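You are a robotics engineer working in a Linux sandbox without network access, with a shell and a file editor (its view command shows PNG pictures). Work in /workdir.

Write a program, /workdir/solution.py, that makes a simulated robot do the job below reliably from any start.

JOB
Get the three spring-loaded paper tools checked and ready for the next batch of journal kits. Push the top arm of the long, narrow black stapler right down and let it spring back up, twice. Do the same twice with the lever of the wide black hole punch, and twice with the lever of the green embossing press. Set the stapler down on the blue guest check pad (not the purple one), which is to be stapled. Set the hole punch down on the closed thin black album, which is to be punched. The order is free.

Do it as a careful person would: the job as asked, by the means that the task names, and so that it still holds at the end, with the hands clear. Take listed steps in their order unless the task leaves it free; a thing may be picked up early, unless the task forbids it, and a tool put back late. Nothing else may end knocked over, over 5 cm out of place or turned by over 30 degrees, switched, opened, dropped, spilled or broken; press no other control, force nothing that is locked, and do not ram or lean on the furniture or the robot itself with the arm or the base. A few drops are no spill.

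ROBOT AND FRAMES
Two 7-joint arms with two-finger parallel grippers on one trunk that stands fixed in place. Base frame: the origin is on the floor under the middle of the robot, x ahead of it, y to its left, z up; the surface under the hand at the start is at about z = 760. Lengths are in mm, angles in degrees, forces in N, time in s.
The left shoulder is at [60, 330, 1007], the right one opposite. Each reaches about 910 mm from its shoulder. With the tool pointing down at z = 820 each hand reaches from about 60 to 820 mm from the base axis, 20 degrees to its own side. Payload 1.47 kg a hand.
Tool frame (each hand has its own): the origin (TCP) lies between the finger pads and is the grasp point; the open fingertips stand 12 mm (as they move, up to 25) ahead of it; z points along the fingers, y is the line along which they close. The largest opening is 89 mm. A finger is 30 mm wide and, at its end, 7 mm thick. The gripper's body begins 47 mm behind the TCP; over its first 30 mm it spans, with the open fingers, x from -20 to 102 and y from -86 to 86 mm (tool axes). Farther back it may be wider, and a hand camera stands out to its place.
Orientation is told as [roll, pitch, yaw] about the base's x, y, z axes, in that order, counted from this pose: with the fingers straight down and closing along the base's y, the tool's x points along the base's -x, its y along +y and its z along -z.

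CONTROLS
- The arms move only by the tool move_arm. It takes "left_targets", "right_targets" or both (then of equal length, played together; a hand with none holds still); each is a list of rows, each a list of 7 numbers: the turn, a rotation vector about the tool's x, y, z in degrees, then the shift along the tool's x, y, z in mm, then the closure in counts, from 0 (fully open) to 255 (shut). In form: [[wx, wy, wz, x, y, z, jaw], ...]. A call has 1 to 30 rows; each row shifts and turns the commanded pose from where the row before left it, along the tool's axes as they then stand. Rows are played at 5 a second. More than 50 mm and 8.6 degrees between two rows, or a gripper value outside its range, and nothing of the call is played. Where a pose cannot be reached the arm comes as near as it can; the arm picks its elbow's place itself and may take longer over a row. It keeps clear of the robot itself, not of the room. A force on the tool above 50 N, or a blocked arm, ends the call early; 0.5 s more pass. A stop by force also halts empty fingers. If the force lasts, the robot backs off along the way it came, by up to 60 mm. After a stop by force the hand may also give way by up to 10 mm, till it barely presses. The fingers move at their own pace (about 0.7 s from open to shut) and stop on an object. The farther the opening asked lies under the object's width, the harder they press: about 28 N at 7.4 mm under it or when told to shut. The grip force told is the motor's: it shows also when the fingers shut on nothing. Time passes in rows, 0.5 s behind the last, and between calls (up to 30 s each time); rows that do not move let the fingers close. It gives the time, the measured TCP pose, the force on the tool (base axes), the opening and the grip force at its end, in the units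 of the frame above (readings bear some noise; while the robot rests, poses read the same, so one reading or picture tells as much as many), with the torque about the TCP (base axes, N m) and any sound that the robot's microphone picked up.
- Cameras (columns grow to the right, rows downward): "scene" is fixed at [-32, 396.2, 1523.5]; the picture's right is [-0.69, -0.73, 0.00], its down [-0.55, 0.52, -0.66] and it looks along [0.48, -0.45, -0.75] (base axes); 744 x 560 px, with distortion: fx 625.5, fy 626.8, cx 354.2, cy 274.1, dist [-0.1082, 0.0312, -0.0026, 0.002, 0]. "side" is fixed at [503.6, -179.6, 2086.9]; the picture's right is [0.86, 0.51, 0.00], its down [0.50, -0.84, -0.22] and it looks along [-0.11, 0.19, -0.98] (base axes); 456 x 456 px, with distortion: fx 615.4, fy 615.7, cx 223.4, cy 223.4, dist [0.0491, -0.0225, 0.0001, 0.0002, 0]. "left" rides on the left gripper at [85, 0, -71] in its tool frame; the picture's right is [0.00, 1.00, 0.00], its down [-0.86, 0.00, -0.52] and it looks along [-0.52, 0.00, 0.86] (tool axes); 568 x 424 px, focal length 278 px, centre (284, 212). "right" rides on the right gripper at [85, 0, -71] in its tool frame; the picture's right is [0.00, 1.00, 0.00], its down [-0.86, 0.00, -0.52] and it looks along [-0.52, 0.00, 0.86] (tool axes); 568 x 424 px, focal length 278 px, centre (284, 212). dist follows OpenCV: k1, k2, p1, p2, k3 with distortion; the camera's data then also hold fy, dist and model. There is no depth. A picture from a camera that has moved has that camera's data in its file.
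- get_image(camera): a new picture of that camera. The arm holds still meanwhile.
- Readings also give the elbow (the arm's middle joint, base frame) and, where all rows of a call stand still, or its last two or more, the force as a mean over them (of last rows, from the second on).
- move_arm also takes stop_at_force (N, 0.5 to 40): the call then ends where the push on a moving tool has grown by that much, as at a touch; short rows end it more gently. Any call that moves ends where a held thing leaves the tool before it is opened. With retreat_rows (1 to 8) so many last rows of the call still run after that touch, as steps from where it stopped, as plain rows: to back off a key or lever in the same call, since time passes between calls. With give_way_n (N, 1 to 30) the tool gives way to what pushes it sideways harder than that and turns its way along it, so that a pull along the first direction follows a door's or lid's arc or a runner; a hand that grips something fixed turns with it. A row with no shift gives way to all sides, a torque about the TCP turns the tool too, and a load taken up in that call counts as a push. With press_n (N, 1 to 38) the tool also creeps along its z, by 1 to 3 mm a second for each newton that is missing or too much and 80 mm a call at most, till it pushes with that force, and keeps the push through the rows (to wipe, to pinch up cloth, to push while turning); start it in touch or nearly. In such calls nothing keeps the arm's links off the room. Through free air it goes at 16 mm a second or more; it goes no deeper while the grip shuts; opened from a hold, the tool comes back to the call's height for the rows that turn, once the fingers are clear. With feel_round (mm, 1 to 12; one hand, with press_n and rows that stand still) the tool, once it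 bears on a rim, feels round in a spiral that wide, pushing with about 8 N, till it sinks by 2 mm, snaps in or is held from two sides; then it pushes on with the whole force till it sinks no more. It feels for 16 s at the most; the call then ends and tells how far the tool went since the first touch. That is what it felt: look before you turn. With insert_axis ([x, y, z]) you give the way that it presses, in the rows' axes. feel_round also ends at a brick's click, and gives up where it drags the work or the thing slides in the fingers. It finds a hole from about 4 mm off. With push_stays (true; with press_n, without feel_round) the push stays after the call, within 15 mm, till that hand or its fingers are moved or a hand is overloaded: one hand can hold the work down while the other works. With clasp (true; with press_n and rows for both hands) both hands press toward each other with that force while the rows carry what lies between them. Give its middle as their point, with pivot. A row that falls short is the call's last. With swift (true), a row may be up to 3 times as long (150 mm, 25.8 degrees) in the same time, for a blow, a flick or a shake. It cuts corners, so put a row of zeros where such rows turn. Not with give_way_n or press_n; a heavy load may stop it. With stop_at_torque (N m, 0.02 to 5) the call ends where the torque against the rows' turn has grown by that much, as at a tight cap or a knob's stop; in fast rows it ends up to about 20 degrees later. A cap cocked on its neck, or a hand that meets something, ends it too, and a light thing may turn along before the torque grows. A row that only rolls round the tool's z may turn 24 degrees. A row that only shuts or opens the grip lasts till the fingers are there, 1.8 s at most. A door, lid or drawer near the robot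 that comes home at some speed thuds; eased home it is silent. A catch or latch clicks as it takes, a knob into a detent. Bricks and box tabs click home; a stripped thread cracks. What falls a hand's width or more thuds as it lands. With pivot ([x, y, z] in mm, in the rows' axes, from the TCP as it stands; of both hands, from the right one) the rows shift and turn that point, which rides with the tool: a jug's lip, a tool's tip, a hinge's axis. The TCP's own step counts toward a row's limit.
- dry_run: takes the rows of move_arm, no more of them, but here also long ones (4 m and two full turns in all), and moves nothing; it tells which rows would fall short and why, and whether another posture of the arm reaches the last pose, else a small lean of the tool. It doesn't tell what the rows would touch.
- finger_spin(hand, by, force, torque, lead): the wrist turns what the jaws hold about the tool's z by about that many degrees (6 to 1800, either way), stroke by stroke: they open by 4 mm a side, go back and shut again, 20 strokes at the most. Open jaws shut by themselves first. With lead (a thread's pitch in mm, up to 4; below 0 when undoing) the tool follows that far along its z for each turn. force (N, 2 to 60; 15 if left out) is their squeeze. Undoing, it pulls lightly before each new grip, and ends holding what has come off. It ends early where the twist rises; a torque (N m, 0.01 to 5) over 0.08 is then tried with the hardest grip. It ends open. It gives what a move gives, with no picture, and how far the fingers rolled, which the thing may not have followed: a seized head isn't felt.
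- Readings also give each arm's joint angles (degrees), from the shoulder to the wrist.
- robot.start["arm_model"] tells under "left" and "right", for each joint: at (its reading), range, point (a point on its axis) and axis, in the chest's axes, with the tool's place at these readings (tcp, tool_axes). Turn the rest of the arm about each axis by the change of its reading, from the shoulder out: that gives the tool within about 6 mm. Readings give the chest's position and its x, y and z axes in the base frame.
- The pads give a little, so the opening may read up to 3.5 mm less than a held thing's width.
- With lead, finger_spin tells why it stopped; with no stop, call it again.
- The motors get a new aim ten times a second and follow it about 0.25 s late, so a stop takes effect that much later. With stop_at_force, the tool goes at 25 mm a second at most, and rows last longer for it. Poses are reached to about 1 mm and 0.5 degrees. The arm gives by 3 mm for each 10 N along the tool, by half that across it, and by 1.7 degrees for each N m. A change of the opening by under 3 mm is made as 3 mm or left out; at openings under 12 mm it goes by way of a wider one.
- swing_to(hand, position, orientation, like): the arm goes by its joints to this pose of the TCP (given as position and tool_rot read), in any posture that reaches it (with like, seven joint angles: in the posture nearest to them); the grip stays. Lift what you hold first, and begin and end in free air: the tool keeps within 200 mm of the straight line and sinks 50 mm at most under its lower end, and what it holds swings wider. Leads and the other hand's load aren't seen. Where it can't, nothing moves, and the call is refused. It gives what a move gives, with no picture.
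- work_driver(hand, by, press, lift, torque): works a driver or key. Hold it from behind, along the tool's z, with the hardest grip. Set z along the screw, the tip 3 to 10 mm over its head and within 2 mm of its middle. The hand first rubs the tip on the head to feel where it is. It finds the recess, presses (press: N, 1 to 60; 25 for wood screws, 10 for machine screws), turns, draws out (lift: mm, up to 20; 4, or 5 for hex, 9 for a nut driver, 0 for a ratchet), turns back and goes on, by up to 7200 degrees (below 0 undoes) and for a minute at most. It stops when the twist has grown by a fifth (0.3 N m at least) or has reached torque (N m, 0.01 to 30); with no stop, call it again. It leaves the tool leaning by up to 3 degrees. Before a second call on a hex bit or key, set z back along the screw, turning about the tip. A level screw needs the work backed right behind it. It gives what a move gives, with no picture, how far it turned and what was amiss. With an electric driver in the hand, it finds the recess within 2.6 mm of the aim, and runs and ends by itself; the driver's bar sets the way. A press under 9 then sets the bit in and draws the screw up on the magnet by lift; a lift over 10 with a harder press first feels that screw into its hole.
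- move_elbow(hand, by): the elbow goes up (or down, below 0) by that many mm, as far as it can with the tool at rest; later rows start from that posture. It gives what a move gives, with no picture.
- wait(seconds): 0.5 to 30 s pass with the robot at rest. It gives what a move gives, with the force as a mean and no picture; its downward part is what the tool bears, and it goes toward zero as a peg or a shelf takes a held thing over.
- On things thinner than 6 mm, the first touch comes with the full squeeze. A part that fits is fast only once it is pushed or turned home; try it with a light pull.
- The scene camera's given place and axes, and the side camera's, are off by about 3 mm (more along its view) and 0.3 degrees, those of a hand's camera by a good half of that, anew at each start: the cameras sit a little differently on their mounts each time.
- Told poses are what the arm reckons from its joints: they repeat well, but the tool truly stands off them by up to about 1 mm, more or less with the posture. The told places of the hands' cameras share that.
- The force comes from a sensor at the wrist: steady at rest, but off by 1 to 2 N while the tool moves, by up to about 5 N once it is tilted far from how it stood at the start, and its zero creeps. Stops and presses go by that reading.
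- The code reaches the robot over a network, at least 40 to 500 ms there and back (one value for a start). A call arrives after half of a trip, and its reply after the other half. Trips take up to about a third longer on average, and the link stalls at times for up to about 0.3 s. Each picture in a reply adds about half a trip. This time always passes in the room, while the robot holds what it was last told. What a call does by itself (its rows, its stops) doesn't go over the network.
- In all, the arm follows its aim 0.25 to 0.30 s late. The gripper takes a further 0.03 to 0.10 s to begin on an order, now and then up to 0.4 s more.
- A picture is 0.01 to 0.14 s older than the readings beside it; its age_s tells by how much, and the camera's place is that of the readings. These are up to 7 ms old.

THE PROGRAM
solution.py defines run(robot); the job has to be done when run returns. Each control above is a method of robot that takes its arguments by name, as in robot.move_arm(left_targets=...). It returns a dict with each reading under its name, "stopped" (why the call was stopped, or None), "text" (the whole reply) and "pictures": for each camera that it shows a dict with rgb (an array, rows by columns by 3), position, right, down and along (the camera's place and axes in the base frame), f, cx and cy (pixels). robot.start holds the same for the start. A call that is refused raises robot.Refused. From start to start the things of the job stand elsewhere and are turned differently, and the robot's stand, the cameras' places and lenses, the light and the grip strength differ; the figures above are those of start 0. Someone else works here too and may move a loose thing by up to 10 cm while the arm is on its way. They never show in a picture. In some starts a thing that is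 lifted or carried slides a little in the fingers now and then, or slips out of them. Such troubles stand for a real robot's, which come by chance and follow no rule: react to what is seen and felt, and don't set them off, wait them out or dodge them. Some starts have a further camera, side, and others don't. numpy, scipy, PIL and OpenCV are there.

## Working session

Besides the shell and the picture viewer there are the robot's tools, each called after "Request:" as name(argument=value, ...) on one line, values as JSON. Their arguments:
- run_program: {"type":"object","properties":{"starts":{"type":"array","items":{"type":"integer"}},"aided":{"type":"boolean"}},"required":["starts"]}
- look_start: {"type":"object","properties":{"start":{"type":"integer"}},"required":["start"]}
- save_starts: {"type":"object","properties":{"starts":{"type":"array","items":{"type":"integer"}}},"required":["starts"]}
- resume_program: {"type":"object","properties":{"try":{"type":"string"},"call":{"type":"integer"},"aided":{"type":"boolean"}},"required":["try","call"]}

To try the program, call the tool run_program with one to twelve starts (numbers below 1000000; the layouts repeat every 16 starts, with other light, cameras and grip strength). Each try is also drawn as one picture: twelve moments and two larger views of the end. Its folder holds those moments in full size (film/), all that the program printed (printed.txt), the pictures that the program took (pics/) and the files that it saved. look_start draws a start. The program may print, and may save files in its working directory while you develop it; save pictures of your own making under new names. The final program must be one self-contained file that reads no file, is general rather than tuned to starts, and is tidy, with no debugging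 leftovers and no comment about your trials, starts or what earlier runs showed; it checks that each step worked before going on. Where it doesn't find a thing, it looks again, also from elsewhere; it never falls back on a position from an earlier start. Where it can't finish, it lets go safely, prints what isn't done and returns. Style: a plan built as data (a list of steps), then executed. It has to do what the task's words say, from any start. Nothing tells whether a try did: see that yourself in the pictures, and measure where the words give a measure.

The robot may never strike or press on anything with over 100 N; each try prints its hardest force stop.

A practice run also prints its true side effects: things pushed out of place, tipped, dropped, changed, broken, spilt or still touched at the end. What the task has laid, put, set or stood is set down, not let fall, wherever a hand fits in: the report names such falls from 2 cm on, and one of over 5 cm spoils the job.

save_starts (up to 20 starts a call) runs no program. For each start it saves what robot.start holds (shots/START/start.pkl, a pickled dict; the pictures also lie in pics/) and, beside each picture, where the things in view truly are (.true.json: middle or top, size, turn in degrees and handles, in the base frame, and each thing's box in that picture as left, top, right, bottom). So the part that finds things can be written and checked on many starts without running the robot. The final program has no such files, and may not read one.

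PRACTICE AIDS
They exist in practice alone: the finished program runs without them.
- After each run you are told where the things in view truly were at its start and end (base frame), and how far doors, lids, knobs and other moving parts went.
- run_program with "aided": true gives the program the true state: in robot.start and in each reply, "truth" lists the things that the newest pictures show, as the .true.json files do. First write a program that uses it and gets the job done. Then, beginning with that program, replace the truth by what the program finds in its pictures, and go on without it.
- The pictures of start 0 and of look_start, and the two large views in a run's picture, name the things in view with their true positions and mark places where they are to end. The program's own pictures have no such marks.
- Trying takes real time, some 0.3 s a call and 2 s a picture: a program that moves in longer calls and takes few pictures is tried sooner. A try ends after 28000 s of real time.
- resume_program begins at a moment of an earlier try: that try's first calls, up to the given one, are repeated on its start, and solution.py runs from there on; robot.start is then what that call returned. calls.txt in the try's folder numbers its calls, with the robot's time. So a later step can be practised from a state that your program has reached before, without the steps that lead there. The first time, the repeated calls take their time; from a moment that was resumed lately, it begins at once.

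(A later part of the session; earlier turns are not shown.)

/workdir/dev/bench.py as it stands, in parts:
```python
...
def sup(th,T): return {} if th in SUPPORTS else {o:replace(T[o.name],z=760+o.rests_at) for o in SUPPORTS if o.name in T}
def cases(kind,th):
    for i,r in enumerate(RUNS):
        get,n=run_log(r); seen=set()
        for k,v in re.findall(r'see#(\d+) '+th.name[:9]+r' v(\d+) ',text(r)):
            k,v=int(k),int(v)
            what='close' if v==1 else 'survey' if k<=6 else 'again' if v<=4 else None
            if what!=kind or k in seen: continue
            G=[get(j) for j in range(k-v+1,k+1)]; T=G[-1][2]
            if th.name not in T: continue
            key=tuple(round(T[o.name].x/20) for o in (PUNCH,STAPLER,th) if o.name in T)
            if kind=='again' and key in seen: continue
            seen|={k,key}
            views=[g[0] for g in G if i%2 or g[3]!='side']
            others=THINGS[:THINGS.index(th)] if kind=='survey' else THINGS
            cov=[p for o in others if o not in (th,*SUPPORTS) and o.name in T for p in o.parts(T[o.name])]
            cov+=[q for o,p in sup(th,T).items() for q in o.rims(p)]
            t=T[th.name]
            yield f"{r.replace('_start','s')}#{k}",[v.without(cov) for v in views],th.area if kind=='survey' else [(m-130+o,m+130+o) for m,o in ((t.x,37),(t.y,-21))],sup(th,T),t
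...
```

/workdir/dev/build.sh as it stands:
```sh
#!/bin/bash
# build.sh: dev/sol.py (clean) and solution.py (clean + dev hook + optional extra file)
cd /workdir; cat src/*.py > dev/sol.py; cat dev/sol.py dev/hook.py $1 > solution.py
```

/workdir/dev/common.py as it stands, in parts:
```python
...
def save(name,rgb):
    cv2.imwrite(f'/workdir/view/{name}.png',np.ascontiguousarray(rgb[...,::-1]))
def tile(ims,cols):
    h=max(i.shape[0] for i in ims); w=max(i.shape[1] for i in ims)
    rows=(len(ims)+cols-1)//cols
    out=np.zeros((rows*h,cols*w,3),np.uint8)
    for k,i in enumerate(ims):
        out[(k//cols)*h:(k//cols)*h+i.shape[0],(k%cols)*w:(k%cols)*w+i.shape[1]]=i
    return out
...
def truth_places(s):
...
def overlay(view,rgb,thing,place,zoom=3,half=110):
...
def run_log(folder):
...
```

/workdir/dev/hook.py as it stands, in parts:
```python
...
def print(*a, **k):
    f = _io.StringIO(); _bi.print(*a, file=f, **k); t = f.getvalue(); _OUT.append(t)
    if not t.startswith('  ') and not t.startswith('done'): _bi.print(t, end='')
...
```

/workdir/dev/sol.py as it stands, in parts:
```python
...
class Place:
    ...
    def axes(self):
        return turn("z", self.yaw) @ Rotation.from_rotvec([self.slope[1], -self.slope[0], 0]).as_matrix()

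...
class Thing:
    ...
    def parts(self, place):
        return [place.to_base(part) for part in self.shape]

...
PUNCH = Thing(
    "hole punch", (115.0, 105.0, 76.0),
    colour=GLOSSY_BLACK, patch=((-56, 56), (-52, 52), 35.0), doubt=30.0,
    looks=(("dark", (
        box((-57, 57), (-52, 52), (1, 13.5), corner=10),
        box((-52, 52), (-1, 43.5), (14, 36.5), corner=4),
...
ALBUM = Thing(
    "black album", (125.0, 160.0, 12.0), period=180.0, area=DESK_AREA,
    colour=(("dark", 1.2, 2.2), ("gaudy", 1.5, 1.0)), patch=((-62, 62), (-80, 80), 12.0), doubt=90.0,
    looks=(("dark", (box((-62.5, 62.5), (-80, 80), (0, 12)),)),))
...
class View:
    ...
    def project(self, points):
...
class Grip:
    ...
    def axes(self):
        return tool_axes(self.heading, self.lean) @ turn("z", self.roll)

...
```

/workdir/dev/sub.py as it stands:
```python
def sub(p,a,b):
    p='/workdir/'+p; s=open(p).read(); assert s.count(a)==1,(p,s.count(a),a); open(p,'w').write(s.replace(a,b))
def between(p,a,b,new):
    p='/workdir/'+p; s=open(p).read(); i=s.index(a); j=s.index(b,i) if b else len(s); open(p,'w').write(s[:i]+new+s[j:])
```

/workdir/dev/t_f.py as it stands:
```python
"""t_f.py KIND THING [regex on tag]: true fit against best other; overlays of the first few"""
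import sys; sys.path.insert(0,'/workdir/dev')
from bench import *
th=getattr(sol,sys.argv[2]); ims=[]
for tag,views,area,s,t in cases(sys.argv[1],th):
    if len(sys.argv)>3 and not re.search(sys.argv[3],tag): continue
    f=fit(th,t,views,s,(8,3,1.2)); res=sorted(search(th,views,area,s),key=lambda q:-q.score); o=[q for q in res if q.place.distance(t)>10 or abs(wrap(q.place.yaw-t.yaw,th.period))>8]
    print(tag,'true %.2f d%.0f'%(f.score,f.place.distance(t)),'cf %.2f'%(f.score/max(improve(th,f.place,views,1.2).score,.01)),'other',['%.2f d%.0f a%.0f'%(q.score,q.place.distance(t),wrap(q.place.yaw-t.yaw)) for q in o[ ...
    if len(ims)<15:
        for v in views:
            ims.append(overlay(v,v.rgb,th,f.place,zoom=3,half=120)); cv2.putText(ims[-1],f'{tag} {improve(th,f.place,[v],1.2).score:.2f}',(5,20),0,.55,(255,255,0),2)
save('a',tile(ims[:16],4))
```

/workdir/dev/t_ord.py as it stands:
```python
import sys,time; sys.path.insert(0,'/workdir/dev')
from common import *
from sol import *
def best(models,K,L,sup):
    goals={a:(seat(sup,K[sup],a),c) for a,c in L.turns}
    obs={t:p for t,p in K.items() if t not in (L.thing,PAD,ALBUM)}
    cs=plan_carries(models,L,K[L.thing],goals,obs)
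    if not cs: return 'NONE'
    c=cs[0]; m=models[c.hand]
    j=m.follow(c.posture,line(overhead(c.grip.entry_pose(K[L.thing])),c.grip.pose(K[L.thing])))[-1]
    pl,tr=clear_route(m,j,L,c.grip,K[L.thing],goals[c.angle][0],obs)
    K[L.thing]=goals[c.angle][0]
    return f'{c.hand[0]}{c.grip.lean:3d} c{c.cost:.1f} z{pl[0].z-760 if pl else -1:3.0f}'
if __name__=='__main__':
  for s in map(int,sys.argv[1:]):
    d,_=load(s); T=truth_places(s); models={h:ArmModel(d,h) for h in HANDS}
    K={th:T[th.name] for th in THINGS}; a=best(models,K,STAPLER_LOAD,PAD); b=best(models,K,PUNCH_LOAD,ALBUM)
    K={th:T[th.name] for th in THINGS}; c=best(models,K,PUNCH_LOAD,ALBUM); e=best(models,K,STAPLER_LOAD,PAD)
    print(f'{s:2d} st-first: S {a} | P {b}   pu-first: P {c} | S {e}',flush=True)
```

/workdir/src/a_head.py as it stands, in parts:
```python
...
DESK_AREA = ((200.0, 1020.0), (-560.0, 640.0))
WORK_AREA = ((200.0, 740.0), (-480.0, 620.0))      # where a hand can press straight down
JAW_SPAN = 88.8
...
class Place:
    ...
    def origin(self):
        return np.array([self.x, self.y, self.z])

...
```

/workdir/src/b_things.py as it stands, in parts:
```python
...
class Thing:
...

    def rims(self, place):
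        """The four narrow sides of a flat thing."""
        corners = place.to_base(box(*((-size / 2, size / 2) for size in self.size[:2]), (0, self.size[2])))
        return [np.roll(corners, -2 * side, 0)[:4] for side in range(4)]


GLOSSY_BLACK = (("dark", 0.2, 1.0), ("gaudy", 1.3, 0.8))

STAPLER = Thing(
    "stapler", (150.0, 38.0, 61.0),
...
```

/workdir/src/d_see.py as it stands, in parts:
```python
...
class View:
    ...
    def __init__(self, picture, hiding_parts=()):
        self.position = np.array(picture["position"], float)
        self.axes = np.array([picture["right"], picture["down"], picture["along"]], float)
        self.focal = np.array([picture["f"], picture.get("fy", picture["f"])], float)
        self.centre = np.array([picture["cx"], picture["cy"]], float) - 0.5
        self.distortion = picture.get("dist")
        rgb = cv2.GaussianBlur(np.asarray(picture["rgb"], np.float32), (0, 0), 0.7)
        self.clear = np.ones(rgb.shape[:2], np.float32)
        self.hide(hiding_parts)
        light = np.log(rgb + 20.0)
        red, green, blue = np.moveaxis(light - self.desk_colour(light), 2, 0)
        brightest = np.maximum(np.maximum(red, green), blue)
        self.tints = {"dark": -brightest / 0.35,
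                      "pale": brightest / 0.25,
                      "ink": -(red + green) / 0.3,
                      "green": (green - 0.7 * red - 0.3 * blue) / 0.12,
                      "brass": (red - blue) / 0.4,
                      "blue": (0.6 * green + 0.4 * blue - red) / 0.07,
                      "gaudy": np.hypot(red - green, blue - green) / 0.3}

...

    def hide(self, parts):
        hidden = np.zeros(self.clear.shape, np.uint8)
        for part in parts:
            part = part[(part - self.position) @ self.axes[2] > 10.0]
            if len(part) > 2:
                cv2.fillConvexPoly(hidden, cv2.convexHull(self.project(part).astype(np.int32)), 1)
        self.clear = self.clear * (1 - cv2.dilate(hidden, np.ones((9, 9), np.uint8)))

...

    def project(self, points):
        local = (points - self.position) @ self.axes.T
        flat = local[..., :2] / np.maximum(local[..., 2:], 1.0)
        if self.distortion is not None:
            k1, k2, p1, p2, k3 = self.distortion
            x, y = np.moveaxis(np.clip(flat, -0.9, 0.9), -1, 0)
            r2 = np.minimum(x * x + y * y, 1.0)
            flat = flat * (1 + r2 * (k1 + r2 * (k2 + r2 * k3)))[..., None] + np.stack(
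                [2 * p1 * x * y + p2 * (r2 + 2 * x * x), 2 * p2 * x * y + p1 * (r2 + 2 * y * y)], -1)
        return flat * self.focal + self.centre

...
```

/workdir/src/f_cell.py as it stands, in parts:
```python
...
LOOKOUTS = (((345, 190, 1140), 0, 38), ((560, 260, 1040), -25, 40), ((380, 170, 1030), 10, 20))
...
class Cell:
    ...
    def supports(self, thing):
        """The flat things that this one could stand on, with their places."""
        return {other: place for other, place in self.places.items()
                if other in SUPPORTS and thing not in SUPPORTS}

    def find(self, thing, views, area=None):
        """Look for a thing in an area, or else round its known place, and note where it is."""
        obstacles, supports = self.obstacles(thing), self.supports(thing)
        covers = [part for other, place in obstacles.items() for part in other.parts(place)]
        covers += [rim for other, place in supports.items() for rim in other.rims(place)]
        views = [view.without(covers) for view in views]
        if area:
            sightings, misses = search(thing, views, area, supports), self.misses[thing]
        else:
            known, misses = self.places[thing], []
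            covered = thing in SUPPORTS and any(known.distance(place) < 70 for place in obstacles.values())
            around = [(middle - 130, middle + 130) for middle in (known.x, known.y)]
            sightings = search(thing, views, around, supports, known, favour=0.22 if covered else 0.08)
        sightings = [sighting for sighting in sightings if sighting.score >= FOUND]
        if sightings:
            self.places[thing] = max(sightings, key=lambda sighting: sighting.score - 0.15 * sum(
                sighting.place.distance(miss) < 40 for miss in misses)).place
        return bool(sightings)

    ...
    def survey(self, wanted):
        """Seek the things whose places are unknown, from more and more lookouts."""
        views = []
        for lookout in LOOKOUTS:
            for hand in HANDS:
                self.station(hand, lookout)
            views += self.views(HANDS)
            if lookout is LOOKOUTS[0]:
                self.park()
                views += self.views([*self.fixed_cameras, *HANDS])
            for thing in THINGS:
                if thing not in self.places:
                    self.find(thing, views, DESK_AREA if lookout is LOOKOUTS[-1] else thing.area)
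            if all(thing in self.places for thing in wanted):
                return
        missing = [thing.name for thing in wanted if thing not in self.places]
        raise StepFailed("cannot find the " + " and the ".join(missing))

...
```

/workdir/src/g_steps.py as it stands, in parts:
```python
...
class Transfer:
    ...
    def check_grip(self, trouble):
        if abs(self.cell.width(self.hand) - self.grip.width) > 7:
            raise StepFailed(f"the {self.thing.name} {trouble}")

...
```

```bash
cd /workdir/dev && sed -i 's/{c.grip.lean:3d}/{c.grip.lean:3.0f}/' t_ord.py && export OMP_NUM_THREADS=1; python t_ord.py 0 1 2 3 4 5 6 7 8 9 10 11 12 13 14 15; python - <<'E'
from common import *
from sol import *
for s in range(16):
    T=truth_places(s); print(s,[(n[:2],round(p.x),round(p.y),round(p.yaw)) for n,p in sorted(T.items())])
E
```

```text
 0 st-first: S l 25 c0.1 z 34 | P r 76 c-0.2 z 32   pu-first: P r 76 c-0.2 z 32 | S l 25 c0.1 z 34
 1 st-first: S l 52 c1.3 z 34 | P r 57 c1.0 z 32   pu-first: P r 57 c1.0 z 32 | S l 52 c1.3 z 34
 2 st-first: S l 25 c0.1 z 34 | P l 50 c4.9 z120   pu-first: P l 64 c1.9 z 32 | S l 25 c0.1 z 34
 3 st-first: S l 40 c0.7 z 34 | P r 57 c1.1 z 32   pu-first: P r 57 c1.1 z 32 | S l 40 c0.7 z 34
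 4 st-first: S l 25 c0.1 z 34 | P r 76 c-0.4 z 32   pu-first: P l 57 c1.5 z 32 | S l 25 c0.1 z 34
 5 st-first: S r 25 c0.6 z 34 | P r 64 c1.0 z 32   pu-first: P l 76 c-0.2 z 32 | S r 25 c0.6 z 34
 6 st-first: S l 25 c0.1 z 34 | P r 76 c-0.1 z 32   pu-first: P r 76 c-0.1 z 32 | S l 25 c0.1 z 34
 7 st-first: S l 25 c0.1 z 34 | P r 50 c1.8 z 32   pu-first: P l 76 c-0.1 z 32 | S l 25 c0.1 z 34
 8 st-first: S l 25 c0.2 z 34 | P l 57 c1.2 z 32   pu-first: P l 76 c0.9 z 32 | S l 25 c0.2 z 34
 9 st-first: S l 25 c0.1 z 34 | P r 76 c-0.1 z 32   pu-first: P r 76 c-0.1 z 32 | S l 25 c0.1 z 34
10 st-first: S l 25 c0.1 z 34 | P r 57 c1.0 z 32   pu-first: P r 57 c1.0 z 32 | S l 25 c0.1 z 34
11 st-first: S l  0 c0.5 z 34 | P l 76 c-0.2 z 32   pu-first: P l 76 c-0.2 z 32 | S l  0 c0.5 z 34
12 st-first: S l 25 c0.1 z 34 | P l 64 c0.8 z 32   pu-first: P l 64 c0.8 z 32 | S l 25 c0.1 z 34
13 st-first: S l 25 c0.2 z 34 | P l 64 c0.8 z 32   pu-first: P l 64 c0.8 z 32 | S l 25 c0.2 z 34
14 st-first: S l 25 c0.2 z 34 | P l 76 c2.1 z 32   pu-first: P l 50 c2.7 z 32 | S l 25 c0.2 z 34
15 st-first: S l  0 c0.3 z 34 | P r 76 c-0.3 z 32   pu-first: P r 76 c-0.3 z 32 | S l  0 c0.3 z 34
0 [('bl', 576, -84, 88), ('bl', 630, 53, -126), ('em', 385, -230, -90), ('ho', 321, 62, 73), ('st', 368, 241, -138)]
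1 [('bl', 776, -184, 88), ('bl', 830, -47, -126), ('em', 585, -330, -90), ('ho', 497, -195, -73), ('st', 636, 114, 156)]
2 [('bl', 812, -72, -79), ('bl', 680, 103, -126), ('em', 435, -180, -90), ('ho', 352, 73, 10), ('st', 359, 226, -126)]
3 [('bl', 879, -123, 79), ('bl', 830, 53, -126), ('em', 585, -230, -90), ('ho', 472, -81, 165), ('st', 622, 61, 132)]
4 [('bl', 626, -84, 88), ('bl', 680, 53, -126), ('em', 435, -230, -90), ('ho', 400, -69, -166), ('st', 324, 112, 35)]
5 [('bl', 637, -216, 87), ('bl', 680, -47, -126), ('em', 435, -330, -90), ('ho', 422, -28, 155), ('st', 339, 269, 28)]
6 [('bl', 676, -184, 88), ('bl', 730, -47, -126), ('em', 485, -330, -90), ('ho', 374, 33, 66), ('st', 500, 188, 94)]
7 [('bl', 676, -134, 88), ('bl', 730, 3, -126), ('em', 485, -280, -90), ('ho', 393, 42, -178), ('st', 559, 130, -95)]
8 [('bl', 726, -84, 88), ('bl', 780, 53, -126), ('em', 535, -230, -90), ('ho', 439, 117, -166), ('st', 570, 337, 151)]
9 [('bl', 726, -34, 88), ('bl', 780, 103, -126), ('em', 535, -180, -90), ('ho', 446, 125, 28), ('st', 569, 427, 76)]
10 [('bl', 718, -75, 92), ('bl', 730, 103, -126), ('em', 485, -180, -90), ('ho', 487, 134, -13), ('st', 437, 421, 95)]
11 [('bl', 626, -84, 88), ('bl', 680, 53, -126), ('em', 435, -230, -90), ('ho', 465, -28, -83), ('st', 412, 378, -35)]
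12 [('bl', 652, -230, -180), ('bl', 730, -47, -126), ('em', 485, -330, -90), ('ho', 483, -117, 20), ('st', 373, 153, -114)]
13 [('bl', 726, -84, 88), ('bl', 780, 53, -126), ('em', 535, -230, -90), ('ho', 441, -42, 22), ('st', 510, 138, 140)]
14 [('bl', 805, -30, 108), ('bl', 780, 153, -126), ('em', 535, -130, -90), ('ho', 528, 278, 153), ('st', 520, 448, -41)]
15 [('bl', 670, -134, 83), ('bl', 630, 53, -126), ('em', 385, -230, -90), ('ho', 408, -79, -146), ('st', 391, 125, -67)]
```

```bash
cd /workdir && export OMP_NUM_THREADS=1 && cat > dev/t_alb.py <<'E'
import sys; sys.path.insert(0,'/workdir/dev')
from bench import *
ims=[]
for r,ks in (('011_start36',(32,33,34,35)),('011_start39',(38,39,40,41)),('010_start44',(27,28,29,30))):
    get,n=run_log(r); row=[];row2=[]
    for k in ks:
        v,rgb,T,c=get(k); t=T[PUNCH.name]; a=T[ALBUM.name]
        row.append(overlay(v,rgb,PUNCH,t,zoom=3,half=120))
        m=np.zeros(v.clear.shape,np.uint8); cv2.fillConvexPoly(m,cv2.convexHull(v.project(ALBUM.parts(a)[0]).astype(np.int32)),1)
        d=v.tints['dark']; print(r,k,np.percentile(d[m>0],[10,30,50,70,85,95]).round(2) if m.any() else '')
    ims+=row
save('a',tile(ims,4))
E
python dev/t_alb.py
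```

```text
011_start36 32 [1.35 2.3  2.97 3.83 4.64 5.01]
011_start36 33 [1.62 2.42 2.81 3.52 4.6  5.12]
011_start36 34 [1.23 2.52 3.38 3.9  4.31 4.66]
011_start36 35 [2.27 2.8  3.35 4.36 4.93 5.44]
011_start39 38 [0.3  0.53 0.71 0.78 0.84 1.08]
011_start39 39 [1.99 2.54 2.97 3.87 4.82 5.22]
011_start39 40 [2.12 3.42 4.08 4.54 4.82 5.13]
011_start39 41 [2.39 2.95 3.86 4.86 5.38 5.81]
010_start44 27 [1.14 1.95 3.21 4.11 4.69 4.97]
010_start44 28 [0.7  1.26 1.66 3.85 4.54 5.03]
010_start44 29 [0.36 2.23 3.47 4.11 4.73 5.09]
010_start44 30 [1.7  2.11 3.86 4.64 5.09 5.42]
```

View /workdir/view/a.png

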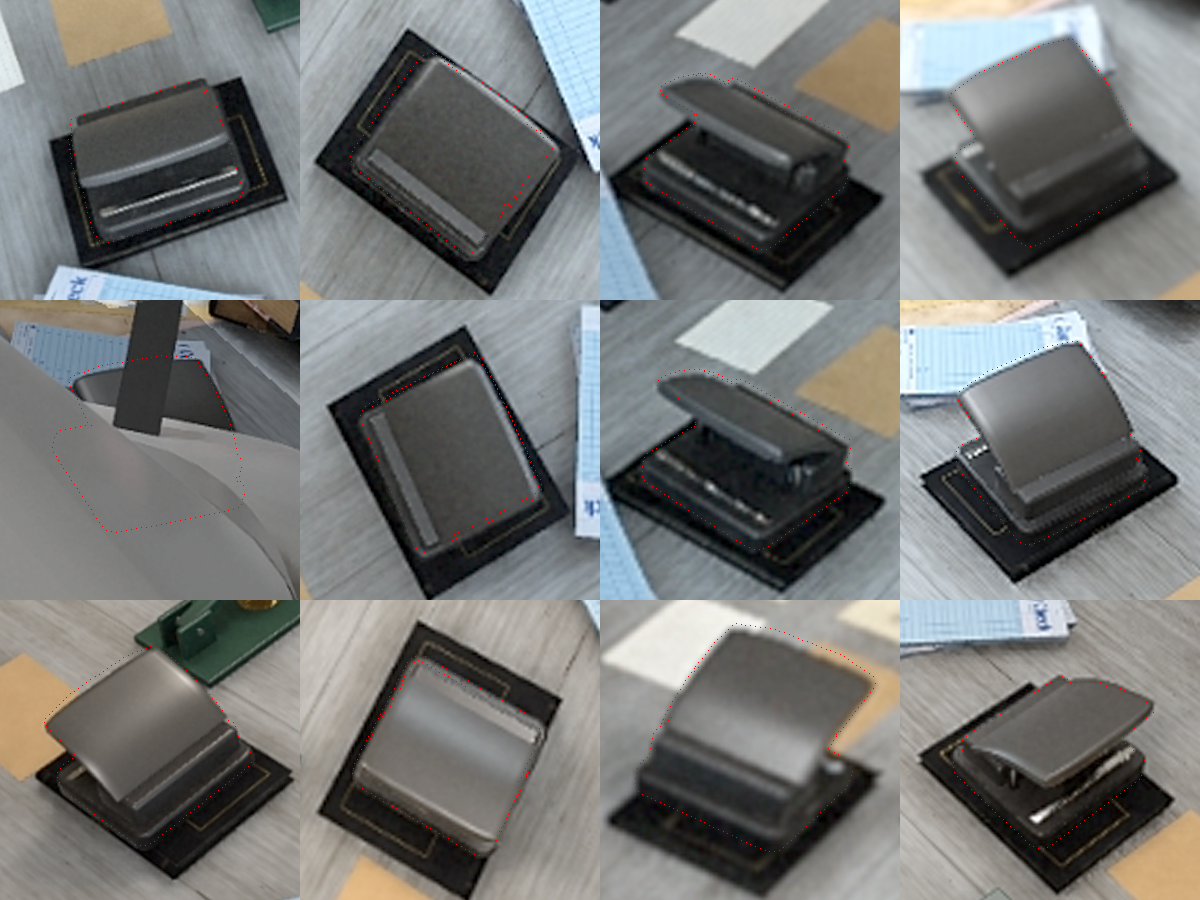

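```bash
cd /workdir/dev && python - <<'E'
from sub import *
between('src/d_see.py','    def hide(','    def project(',r'''    def silhouette(self, parts):
        """The pixels on and just round some convex parts."""
        mask = np.zeros(self.clear.shape, np.uint8)
        for part in parts:
            part = part[(part - self.position) @ self.axes[2] > 10.0]
            if len(part) > 2:
                cv2.fillConvexPoly(mask, cv2.convexHull(self.project(part).astype(np.int32)), 1)
        return cv2.dilate(mask, np.ones((9, 9), np.uint8)) > 0

    def without(self, parts):
        """This view with all that these parts hide left out."""
        view = copy.copy(self)
        view.clear = self.clear * ~self.silhouette(parts)
        return view

    def against(self, black_parts):
        """This view with some black parts toned like the desk, so that what stands on them shows."""
        view, region, dark = copy.copy(self), self.silhouette(black_parts), self.tints["dark"]
        shades = dark[region & (self.clear > 0)]
        black = max(np.percentile(shades, 80), 3.0) if len(shades) else np.inf
        relief = cv2.morphologyEx(np.minimum(dark, np.float32(black) - dark), cv2.MORPH_OPEN, np.ones((3, 3)))
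        view.tints = {**self.tints, "dark": np.where(region, relief, dark)}
        return view

''')
sub('src/d_see.py','''        self.hide(hiding_parts)
''','''        self.clear[self.silhouette(hiding_parts)] = 0
''')
sub('src/f_cell.py','''        covers += [rim for other, place in supports.items() for rim in other.rims(place)]
        views = [view.without(covers) for view in views]
''','''        views = [view.without(covers) for view in views]
        if ALBUM in supports:
            views = [view.against(ALBUM.parts(supports[ALBUM])) for view in views]
''')
between('src/b_things.py','\n    def rims(','\n\nGLOSSY_BLACK','')
sub('dev/bench.py','''            cov+=[q for o,p in sup(th,T).items() for q in o.rims(p)]
''','''            if ALBUM in sup(th,T): views=[v.against(ALBUM.parts(sup(th,T)[ALBUM])) for v in views]
''')
sub('dev/bench.py',"if kind=='again' and key in seen: continue","if kind=='again' and key in seen: continue\n            if os.environ.get('ON') and T[th.name].z<766: continue")
E
./build.sh; cd ..; export OMP_NUM_THREADS=1; ON=1 python dev/t_f.py again PUNCH;  python dev/bench.py survey PUNCH
```

```text
010s38#30 true 0.72 d2 cf 1.00 other ['0.48 d59 a-179', '0.40 d7 a-94']
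010s38#41 true 0.69 d2 cf 1.00 other ['0.47 d59 a-179', '0.37 d8 a88']
010s41#30 true 0.58 d2 cf 1.00 other ['0.33 d8 a-95', '0.22 d10 a110']
010s41#41 true 0.57 d2 cf 1.00 other ['0.37 d7 a-100', '0.21 d19 a89']
010s44#30 true 0.59 d4 cf 1.00 other ['0.30 d9 a-86', '0.29 d4 a-179']
010s44#37 true 0.59 d4 cf 1.00 other ['0.30 d8 a-86', '0.29 d5 a178']
010s44#44 true 0.59 d4 cf 1.00 other ['0.30 d9 a-86', '0.29 d4 a-180']
010s44#55 true 0.58 d4 cf 1.00 other ['0.30 d9 a-87', '0.28 d9 a90']
011s36#35 true 0.53 d2 cf 1.00 other ['0.38 d6 a-89', '0.35 d2 a-179']
011s36#60 true 0.47 d2 cf 1.00 other ['0.36 d8 a-96', '0.26 d16 a-178']
011s37#34 true 0.55 d2 cf 1.00 other ['0.32 d3 a-179', '0.27 d4 a-98']
011s37#49 true 0.54 d2 cf 1.00 other ['0.33 d2 a-180', '0.27 d4 a-98']
011s39#41 true 0.62 d2 cf 1.00 other ['0.40 d7 a-89', '0.37 d175 a112']
011s39#66 true 0.59 d7 cf 1.00 other ['0.42 d176 a111', '0.39 d11 a-88']
011s40#44 true 0.50 d3 cf 1.00 other ['0.29 d7 a-90', '0.28 d2 a179']
011s40#59 true 0.49 d3 cf 1.00 other ['0.29 d2 a-96', '0.28 d2 a179']
011s42#35 true 0.61 d3 cf 0.97 other ['0.45 d3 a-88', '0.41 d2 a90']
011s42#50 true 0.62 d3 cf 1.00 other ['0.46 d4 a-88', '0.36 d7 a-179']
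011s44#34 true 0.59 d4 cf 1.00 other ['0.30 d4 a180', '0.30 d9 a-88']
011s44#49 true 0.60 d4 cf 1.00 other ['0.30 d9 a-89', '0.30 d4 a179']
PUNCH 22 true min/mean 0.62 0.73 | near max 0.53 far max 0.30 | ratio min/10%/med 1.38 1.43 1.60 | err mean/max 1.6 2.8 ang 0.5 1.0 4.2s
   worst: 008s15#6 0.74/0.53/0.18 008s7#6 0.75/0.52/0.15 008s2#6 0.75/0.52/0.27 009s20#6 0.73/0.50/0.27
```

```bash
cd /workdir/dev && python - <<'E'
from sub import *
sub('src/f_cell.py','''                    self.find(thing, views, DESK_AREA if lookout is LOOKOUTS[-1] else thing.area)
''','''                    corners = [*np.transpose(thing.area), *(miss.origin[:2] + margin for miss in self.misses[thing]
                                                            for margin in (-70, 70))]
                    self.find(thing, views, list(zip(np.min(corners, 0), np.max(corners, 0))))
''')
sub('src/a_head.py','(200.0, 740.0)','(200.0, 780.0)')
sub('src/g_steps.py','self.grip.width) > 7:','self.grip.width) > 6:')
E
./build.sh
```

```text
(no output)
```

Request:
run_program(starts=[39,40,32], aided=true)

```text
start 39: the program ran to its end; ended at 345 s after 173 calls; force stops 0; side effects: none; picture: runs/012_start39/film.png
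truly, at the start (base frame, mm): stapler arm middle [559.0, 128.0, 801.0], turned to -0.0 degrees (shut 0.0, open 9.0); hole punch lever middle [393.0, 52.0, 818.0], turned to -0.0 degrees (shut 0.0, open 16.0); embossing press lever middle [468.0, -280.0, 808.0], turned to -13.0 degrees (shut -13.0, open 0.0); stapler middle [559.0, 130.0, 776.0], turned -95.0 degrees; guest check pad middle [730.0, 3.0, 771.0], turned -126.0 degrees; hole punch middle [393.0, 42.0, 779.0], turned -178.0 degrees; black album middle [676.0, -134.0, 766.0], turned 88.0 degrees; embossing press middle [485.0, -280.0, 781.0], turned -90.0 degrees; sleigh envelope middle [704.0, 226.0, 765.0], turned -113.0 degrees; teddy bear envelope middle [743.0, 218.0, 766.0], turned -113.0 degrees; grey receipt card middle [724.0, 313.0, 769.0], turned -92.0 degrees; black album cover middle [676.0, -131.0, 771.0], turned to -0.0 degrees (shut 0.0, open 178.0); top check of the blue pad middle [725.0, 6.0, 774.0], turned to -0.0 degrees (shut 0.0, open 170.0)
truly, at the end (base frame, mm): stapler arm middle [737.0, -2.0, 815.0], turned to -0.0 degrees (shut 0.0, open 9.0); hole punch lever middle [681.0, -124.0, 830.0], turned to -0.0 degrees (shut 0.0, open 16.0); embossing press lever middle [468.0, -280.0, 808.0], turned to -13.0 degrees (shut -13.0, open 0.0); stapler middle [736.0, 0.0, 790.0], turned -35.0 degrees; guest check pad middle [729.0, 3.0, 770.0], turned -126.0 degrees; hole punch middle [680.0, -134.0, 791.0], turned 179.0 degrees; black album middle [676.0, -134.0, 766.0], turned 88.0 degrees; embossing press middle [485.0, -280.0, 781.0], turned -90.0 degrees
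truly, parts that move: stapler arm turns from 0 (shut) to 9 (open) degrees: -0 at the start, -0 to 9 on the way, -0 at the end; hole punch lever turns from 0 (shut) to 16 (open) degrees: -0 at the start, -0 to 16 on the way, -0 at the end; embossing press lever turns from -13 (shut) to 0 (open) degrees: -13 at the start, -13 to 0 on the way, -13 at the end; black album cover turns from 0 (shut) to 178 (open) degrees: -0 at the start, -0 to -0 on the way, -0 at the end; top check of the blue pad turns from 0 (shut) to 170 (open) degrees: -0 at the start, -0 to -0 on the way, -0 at the end; top check of the purple pad turns from 0 (shut) to 170 (open) degrees: -0 at the start, -0 to -0 on the way, -0 at the end; red marbled book cover turns from 0 (shut) to 178 (open) degrees: -0 at the start, -0 to -0 on the way, -0 at the end
work the lever of the hole punch 2 times: the lever of the hole punch was not felt at its stop

start 40: the program ran to its end; ended at 266 s after 149 calls; force stops 0; side effects: none; picture: runs/012_start40/film.png
truly, at the start (base frame, mm): stapler arm middle [569.0, 338.0, 801.0], turned to -0.0 degrees (shut 0.0, open 9.0); hole punch lever middle [437.0, 127.0, 818.0], turned to -0.0 degrees (shut 0.0, open 16.0); embossing press lever middle [518.0, -230.0, 808.0], turned to -13.0 degrees (shut -13.0, open 0.0); stapler middle [570.0, 337.0, 776.0], turned 151.0 degrees; guest check pad middle [780.0, 53.0, 771.0], turned -126.0 degrees; hole punch middle [439.0, 117.0, 779.0], turned -166.0 degrees; black album middle [726.0, -84.0, 766.0], turned 88.0 degrees; embossing press middle [535.0, -230.0, 781.0], turned -90.0 degrees; black album cover middle [726.0, -81.0, 771.0], turned to -0.0 degrees (shut 0.0, open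 178.0)
truly, at the end (base frame, mm): stapler arm middle [783.0, 54.0, 815.0], turned to -0.0 degrees (shut 0.0, open 9.0); hole punch lever middle [730.0, -76.0, 830.0], turned to -0.0 degrees (shut 0.0, open 16.0); embossing press lever middle [518.0, -230.0, 808.0], turned to -13.0 degrees (shut -13.0, open 0.0); stapler middle [785.0, 53.0, 790.0], turned 145.0 degrees; guest check pad middle [779.0, 54.0, 770.0], turned -126.0 degrees; hole punch middle [730.0, -86.0, 791.0], turned 178.0 degrees; black album middle [726.0, -84.0, 766.0], turned 88.0 degrees
truly, parts that move: stapler arm turns from 0 (shut) to 9 (open) degrees: -0 at the start, -0 to 9 on the way, -0 at the end; hole punch lever turns from 0 (shut) to 16 (open) degrees: -0 at the start, -0 to 16 on the way, -0 at the end; embossing press lever turns from -13 (shut) to 0 (open) degrees: -13 at the start, -13 to 0 on the way, -13 at the end; black album cover turns from 0 (shut) to 178 (open) degrees: -0 at the start, -0 to -0 on the way, -0 at the end; top check of the blue pad turns from 0 (shut) to 170 (open) degrees: -0 at the start, -0 to -0 on the way, -0 at the end; top check of the purple pad turns from 0 (shut) to 170 (open) degrees: -0 at the start, -0 to -0 on the way, -0 at the end; red marbled book cover turns from 0 (shut) to 178 (open) degrees: -0 at the start, -0 to -0 on the way, -0 at the end

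start 32: the program ran to its end; ended at 275 s after 161 calls; force stops 0; side effects: none; picture: runs/012_start32/film.png
truly, at the start (base frame, mm): stapler arm middle [367.0, 240.0, 801.0], turned to -0.0 degrees (shut 0.0, open 9.0); hole punch lever middle [331.0, 59.0, 818.0], turned to -0.0 degrees (shut 0.0, open 16.0); embossing press lever middle [368.0, -230.0, 808.0], turned to -13.0 degrees (shut -13.0, open 0.0); stapler middle [368.0, 241.0, 776.0], turned -138.0 degrees; guest check pad middle [630.0, 53.0, 771.0], turned -126.0 degrees; hole punch middle [321.0, 62.0, 779.0], turned 73.0 degrees; black album middle [576.0, -84.0, 766.0], turned 88.0 degrees; embossing press middle [385.0, -230.0, 781.0], turned -90.0 degrees; sleigh envelope middle [604.0, 276.0, 765.0], turned -113.0 degrees; black album cover middle [576.0, -81.0, 771.0], turned to -0.0 degrees (shut 0.0, open 178.0); top check of the blue pad middle [625.0, 56.0, 774.0], turned to -0.0 degrees (shut 0.0, open 170.0); teddy bear envelope middle [643.0, 268.0, 766.0], turned -113.0 degrees; top check of the purple pad middle [633.0, 57.0, 767.0], turned to -0.0 degrees (shut 0.0, open 170.0); guest check pad middle [638.0, 55.0, 764.0], turned -115.0 degrees; grey receipt card middle [624.0, 363.0, 769.0], turned -92.0 degrees; cactus envelope middle [678.0, 255.0, 766.0], turned -114.0 degrees
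truly, at the end (base frame, mm): stapler arm middle [630.0, 52.0, 815.0], turned to -0.0 degrees (shut 0.0, open 9.0); hole punch lever middle [576.0, -94.0, 830.0], turned to -0.0 degrees (shut 0.0, open 16.0); embossing press lever middle [368.0, -230.0, 808.0], turned to -13.0 degrees (shut -13.0, open 0.0); stapler middle [629.0, 54.0, 790.0], turned -35.0 degrees; guest check pad middle [630.0, 53.0, 770.0], turned -126.0 degrees; hole punch middle [577.0, -83.0, 791.0], turned -4.0 degrees; black album middle [576.0, -84.0, 766.0], turned 88.0 degrees; framed journal card middle [575.0, -430.0, 760.0], turned -2.0 degrees; embossing press middle [385.0, -230.0, 781.0], turned -90.0 degrees; manila tag card middle [624.0, 416.0, 768.0], turned -80.0 degrees; grey receipt card middle [624.0, 363.0, 769.0], turned -92.0 degrees; kraft backing card middle [575.0, -285.0, 760.0], turned -92.0 degrees
truly, parts that move: stapler arm turns from 0 (shut) to 9 (open) degrees: -0 at the start, -0 to 9 on the way, -0 at the end; hole punch lever turns from 0 (shut) to 16 (open) degrees: -0 at the start, -0 to 16 on the way, -0 at the end; embossing press lever turns from -13 (shut) to 0 (open) degrees: -13 at the start, -13 to 0 on the way, -13 at the end; black album cover turns from 0 (shut) to 178 (open) degrees: -0 at the start, -0 to -0 on the way, -0 at the end; top check of the blue pad turns from 0 (shut) to 170 (open) degrees: -0 at the start, -0 to -0 on the way, -0 at the end; top check of the purple pad turns from 0 (shut) to 170 (open) degrees: -0 at the start, -0 to -0 on the way, -0 at the end
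work the lever of the hole punch 2 times: the hole punch is not where it was seen
```

```bash
cd /workdir; ls runs | tail -20; wc -l src/*.py dev/sol.py solution.py
```

```text
009_start20
009_start21
009_start22
009_start24
009_start25
009_start27
009_start30
010_start38
010_start41
010_start42
010_start44
011_start36
011_start37
011_start39
011_start40
011_start42
011_start44
012_start32
012_start39
012_start40
   107 src/a_head.py
    94 src/b_things.py
   134 src/c_arm.py
   239 src/d_see.py
   197 src/e_plan.py
   209 src/f_cell.py
   269 src/g_steps.py
  1249 dev/sol.py
  1311 solution.py
  3809 total
```

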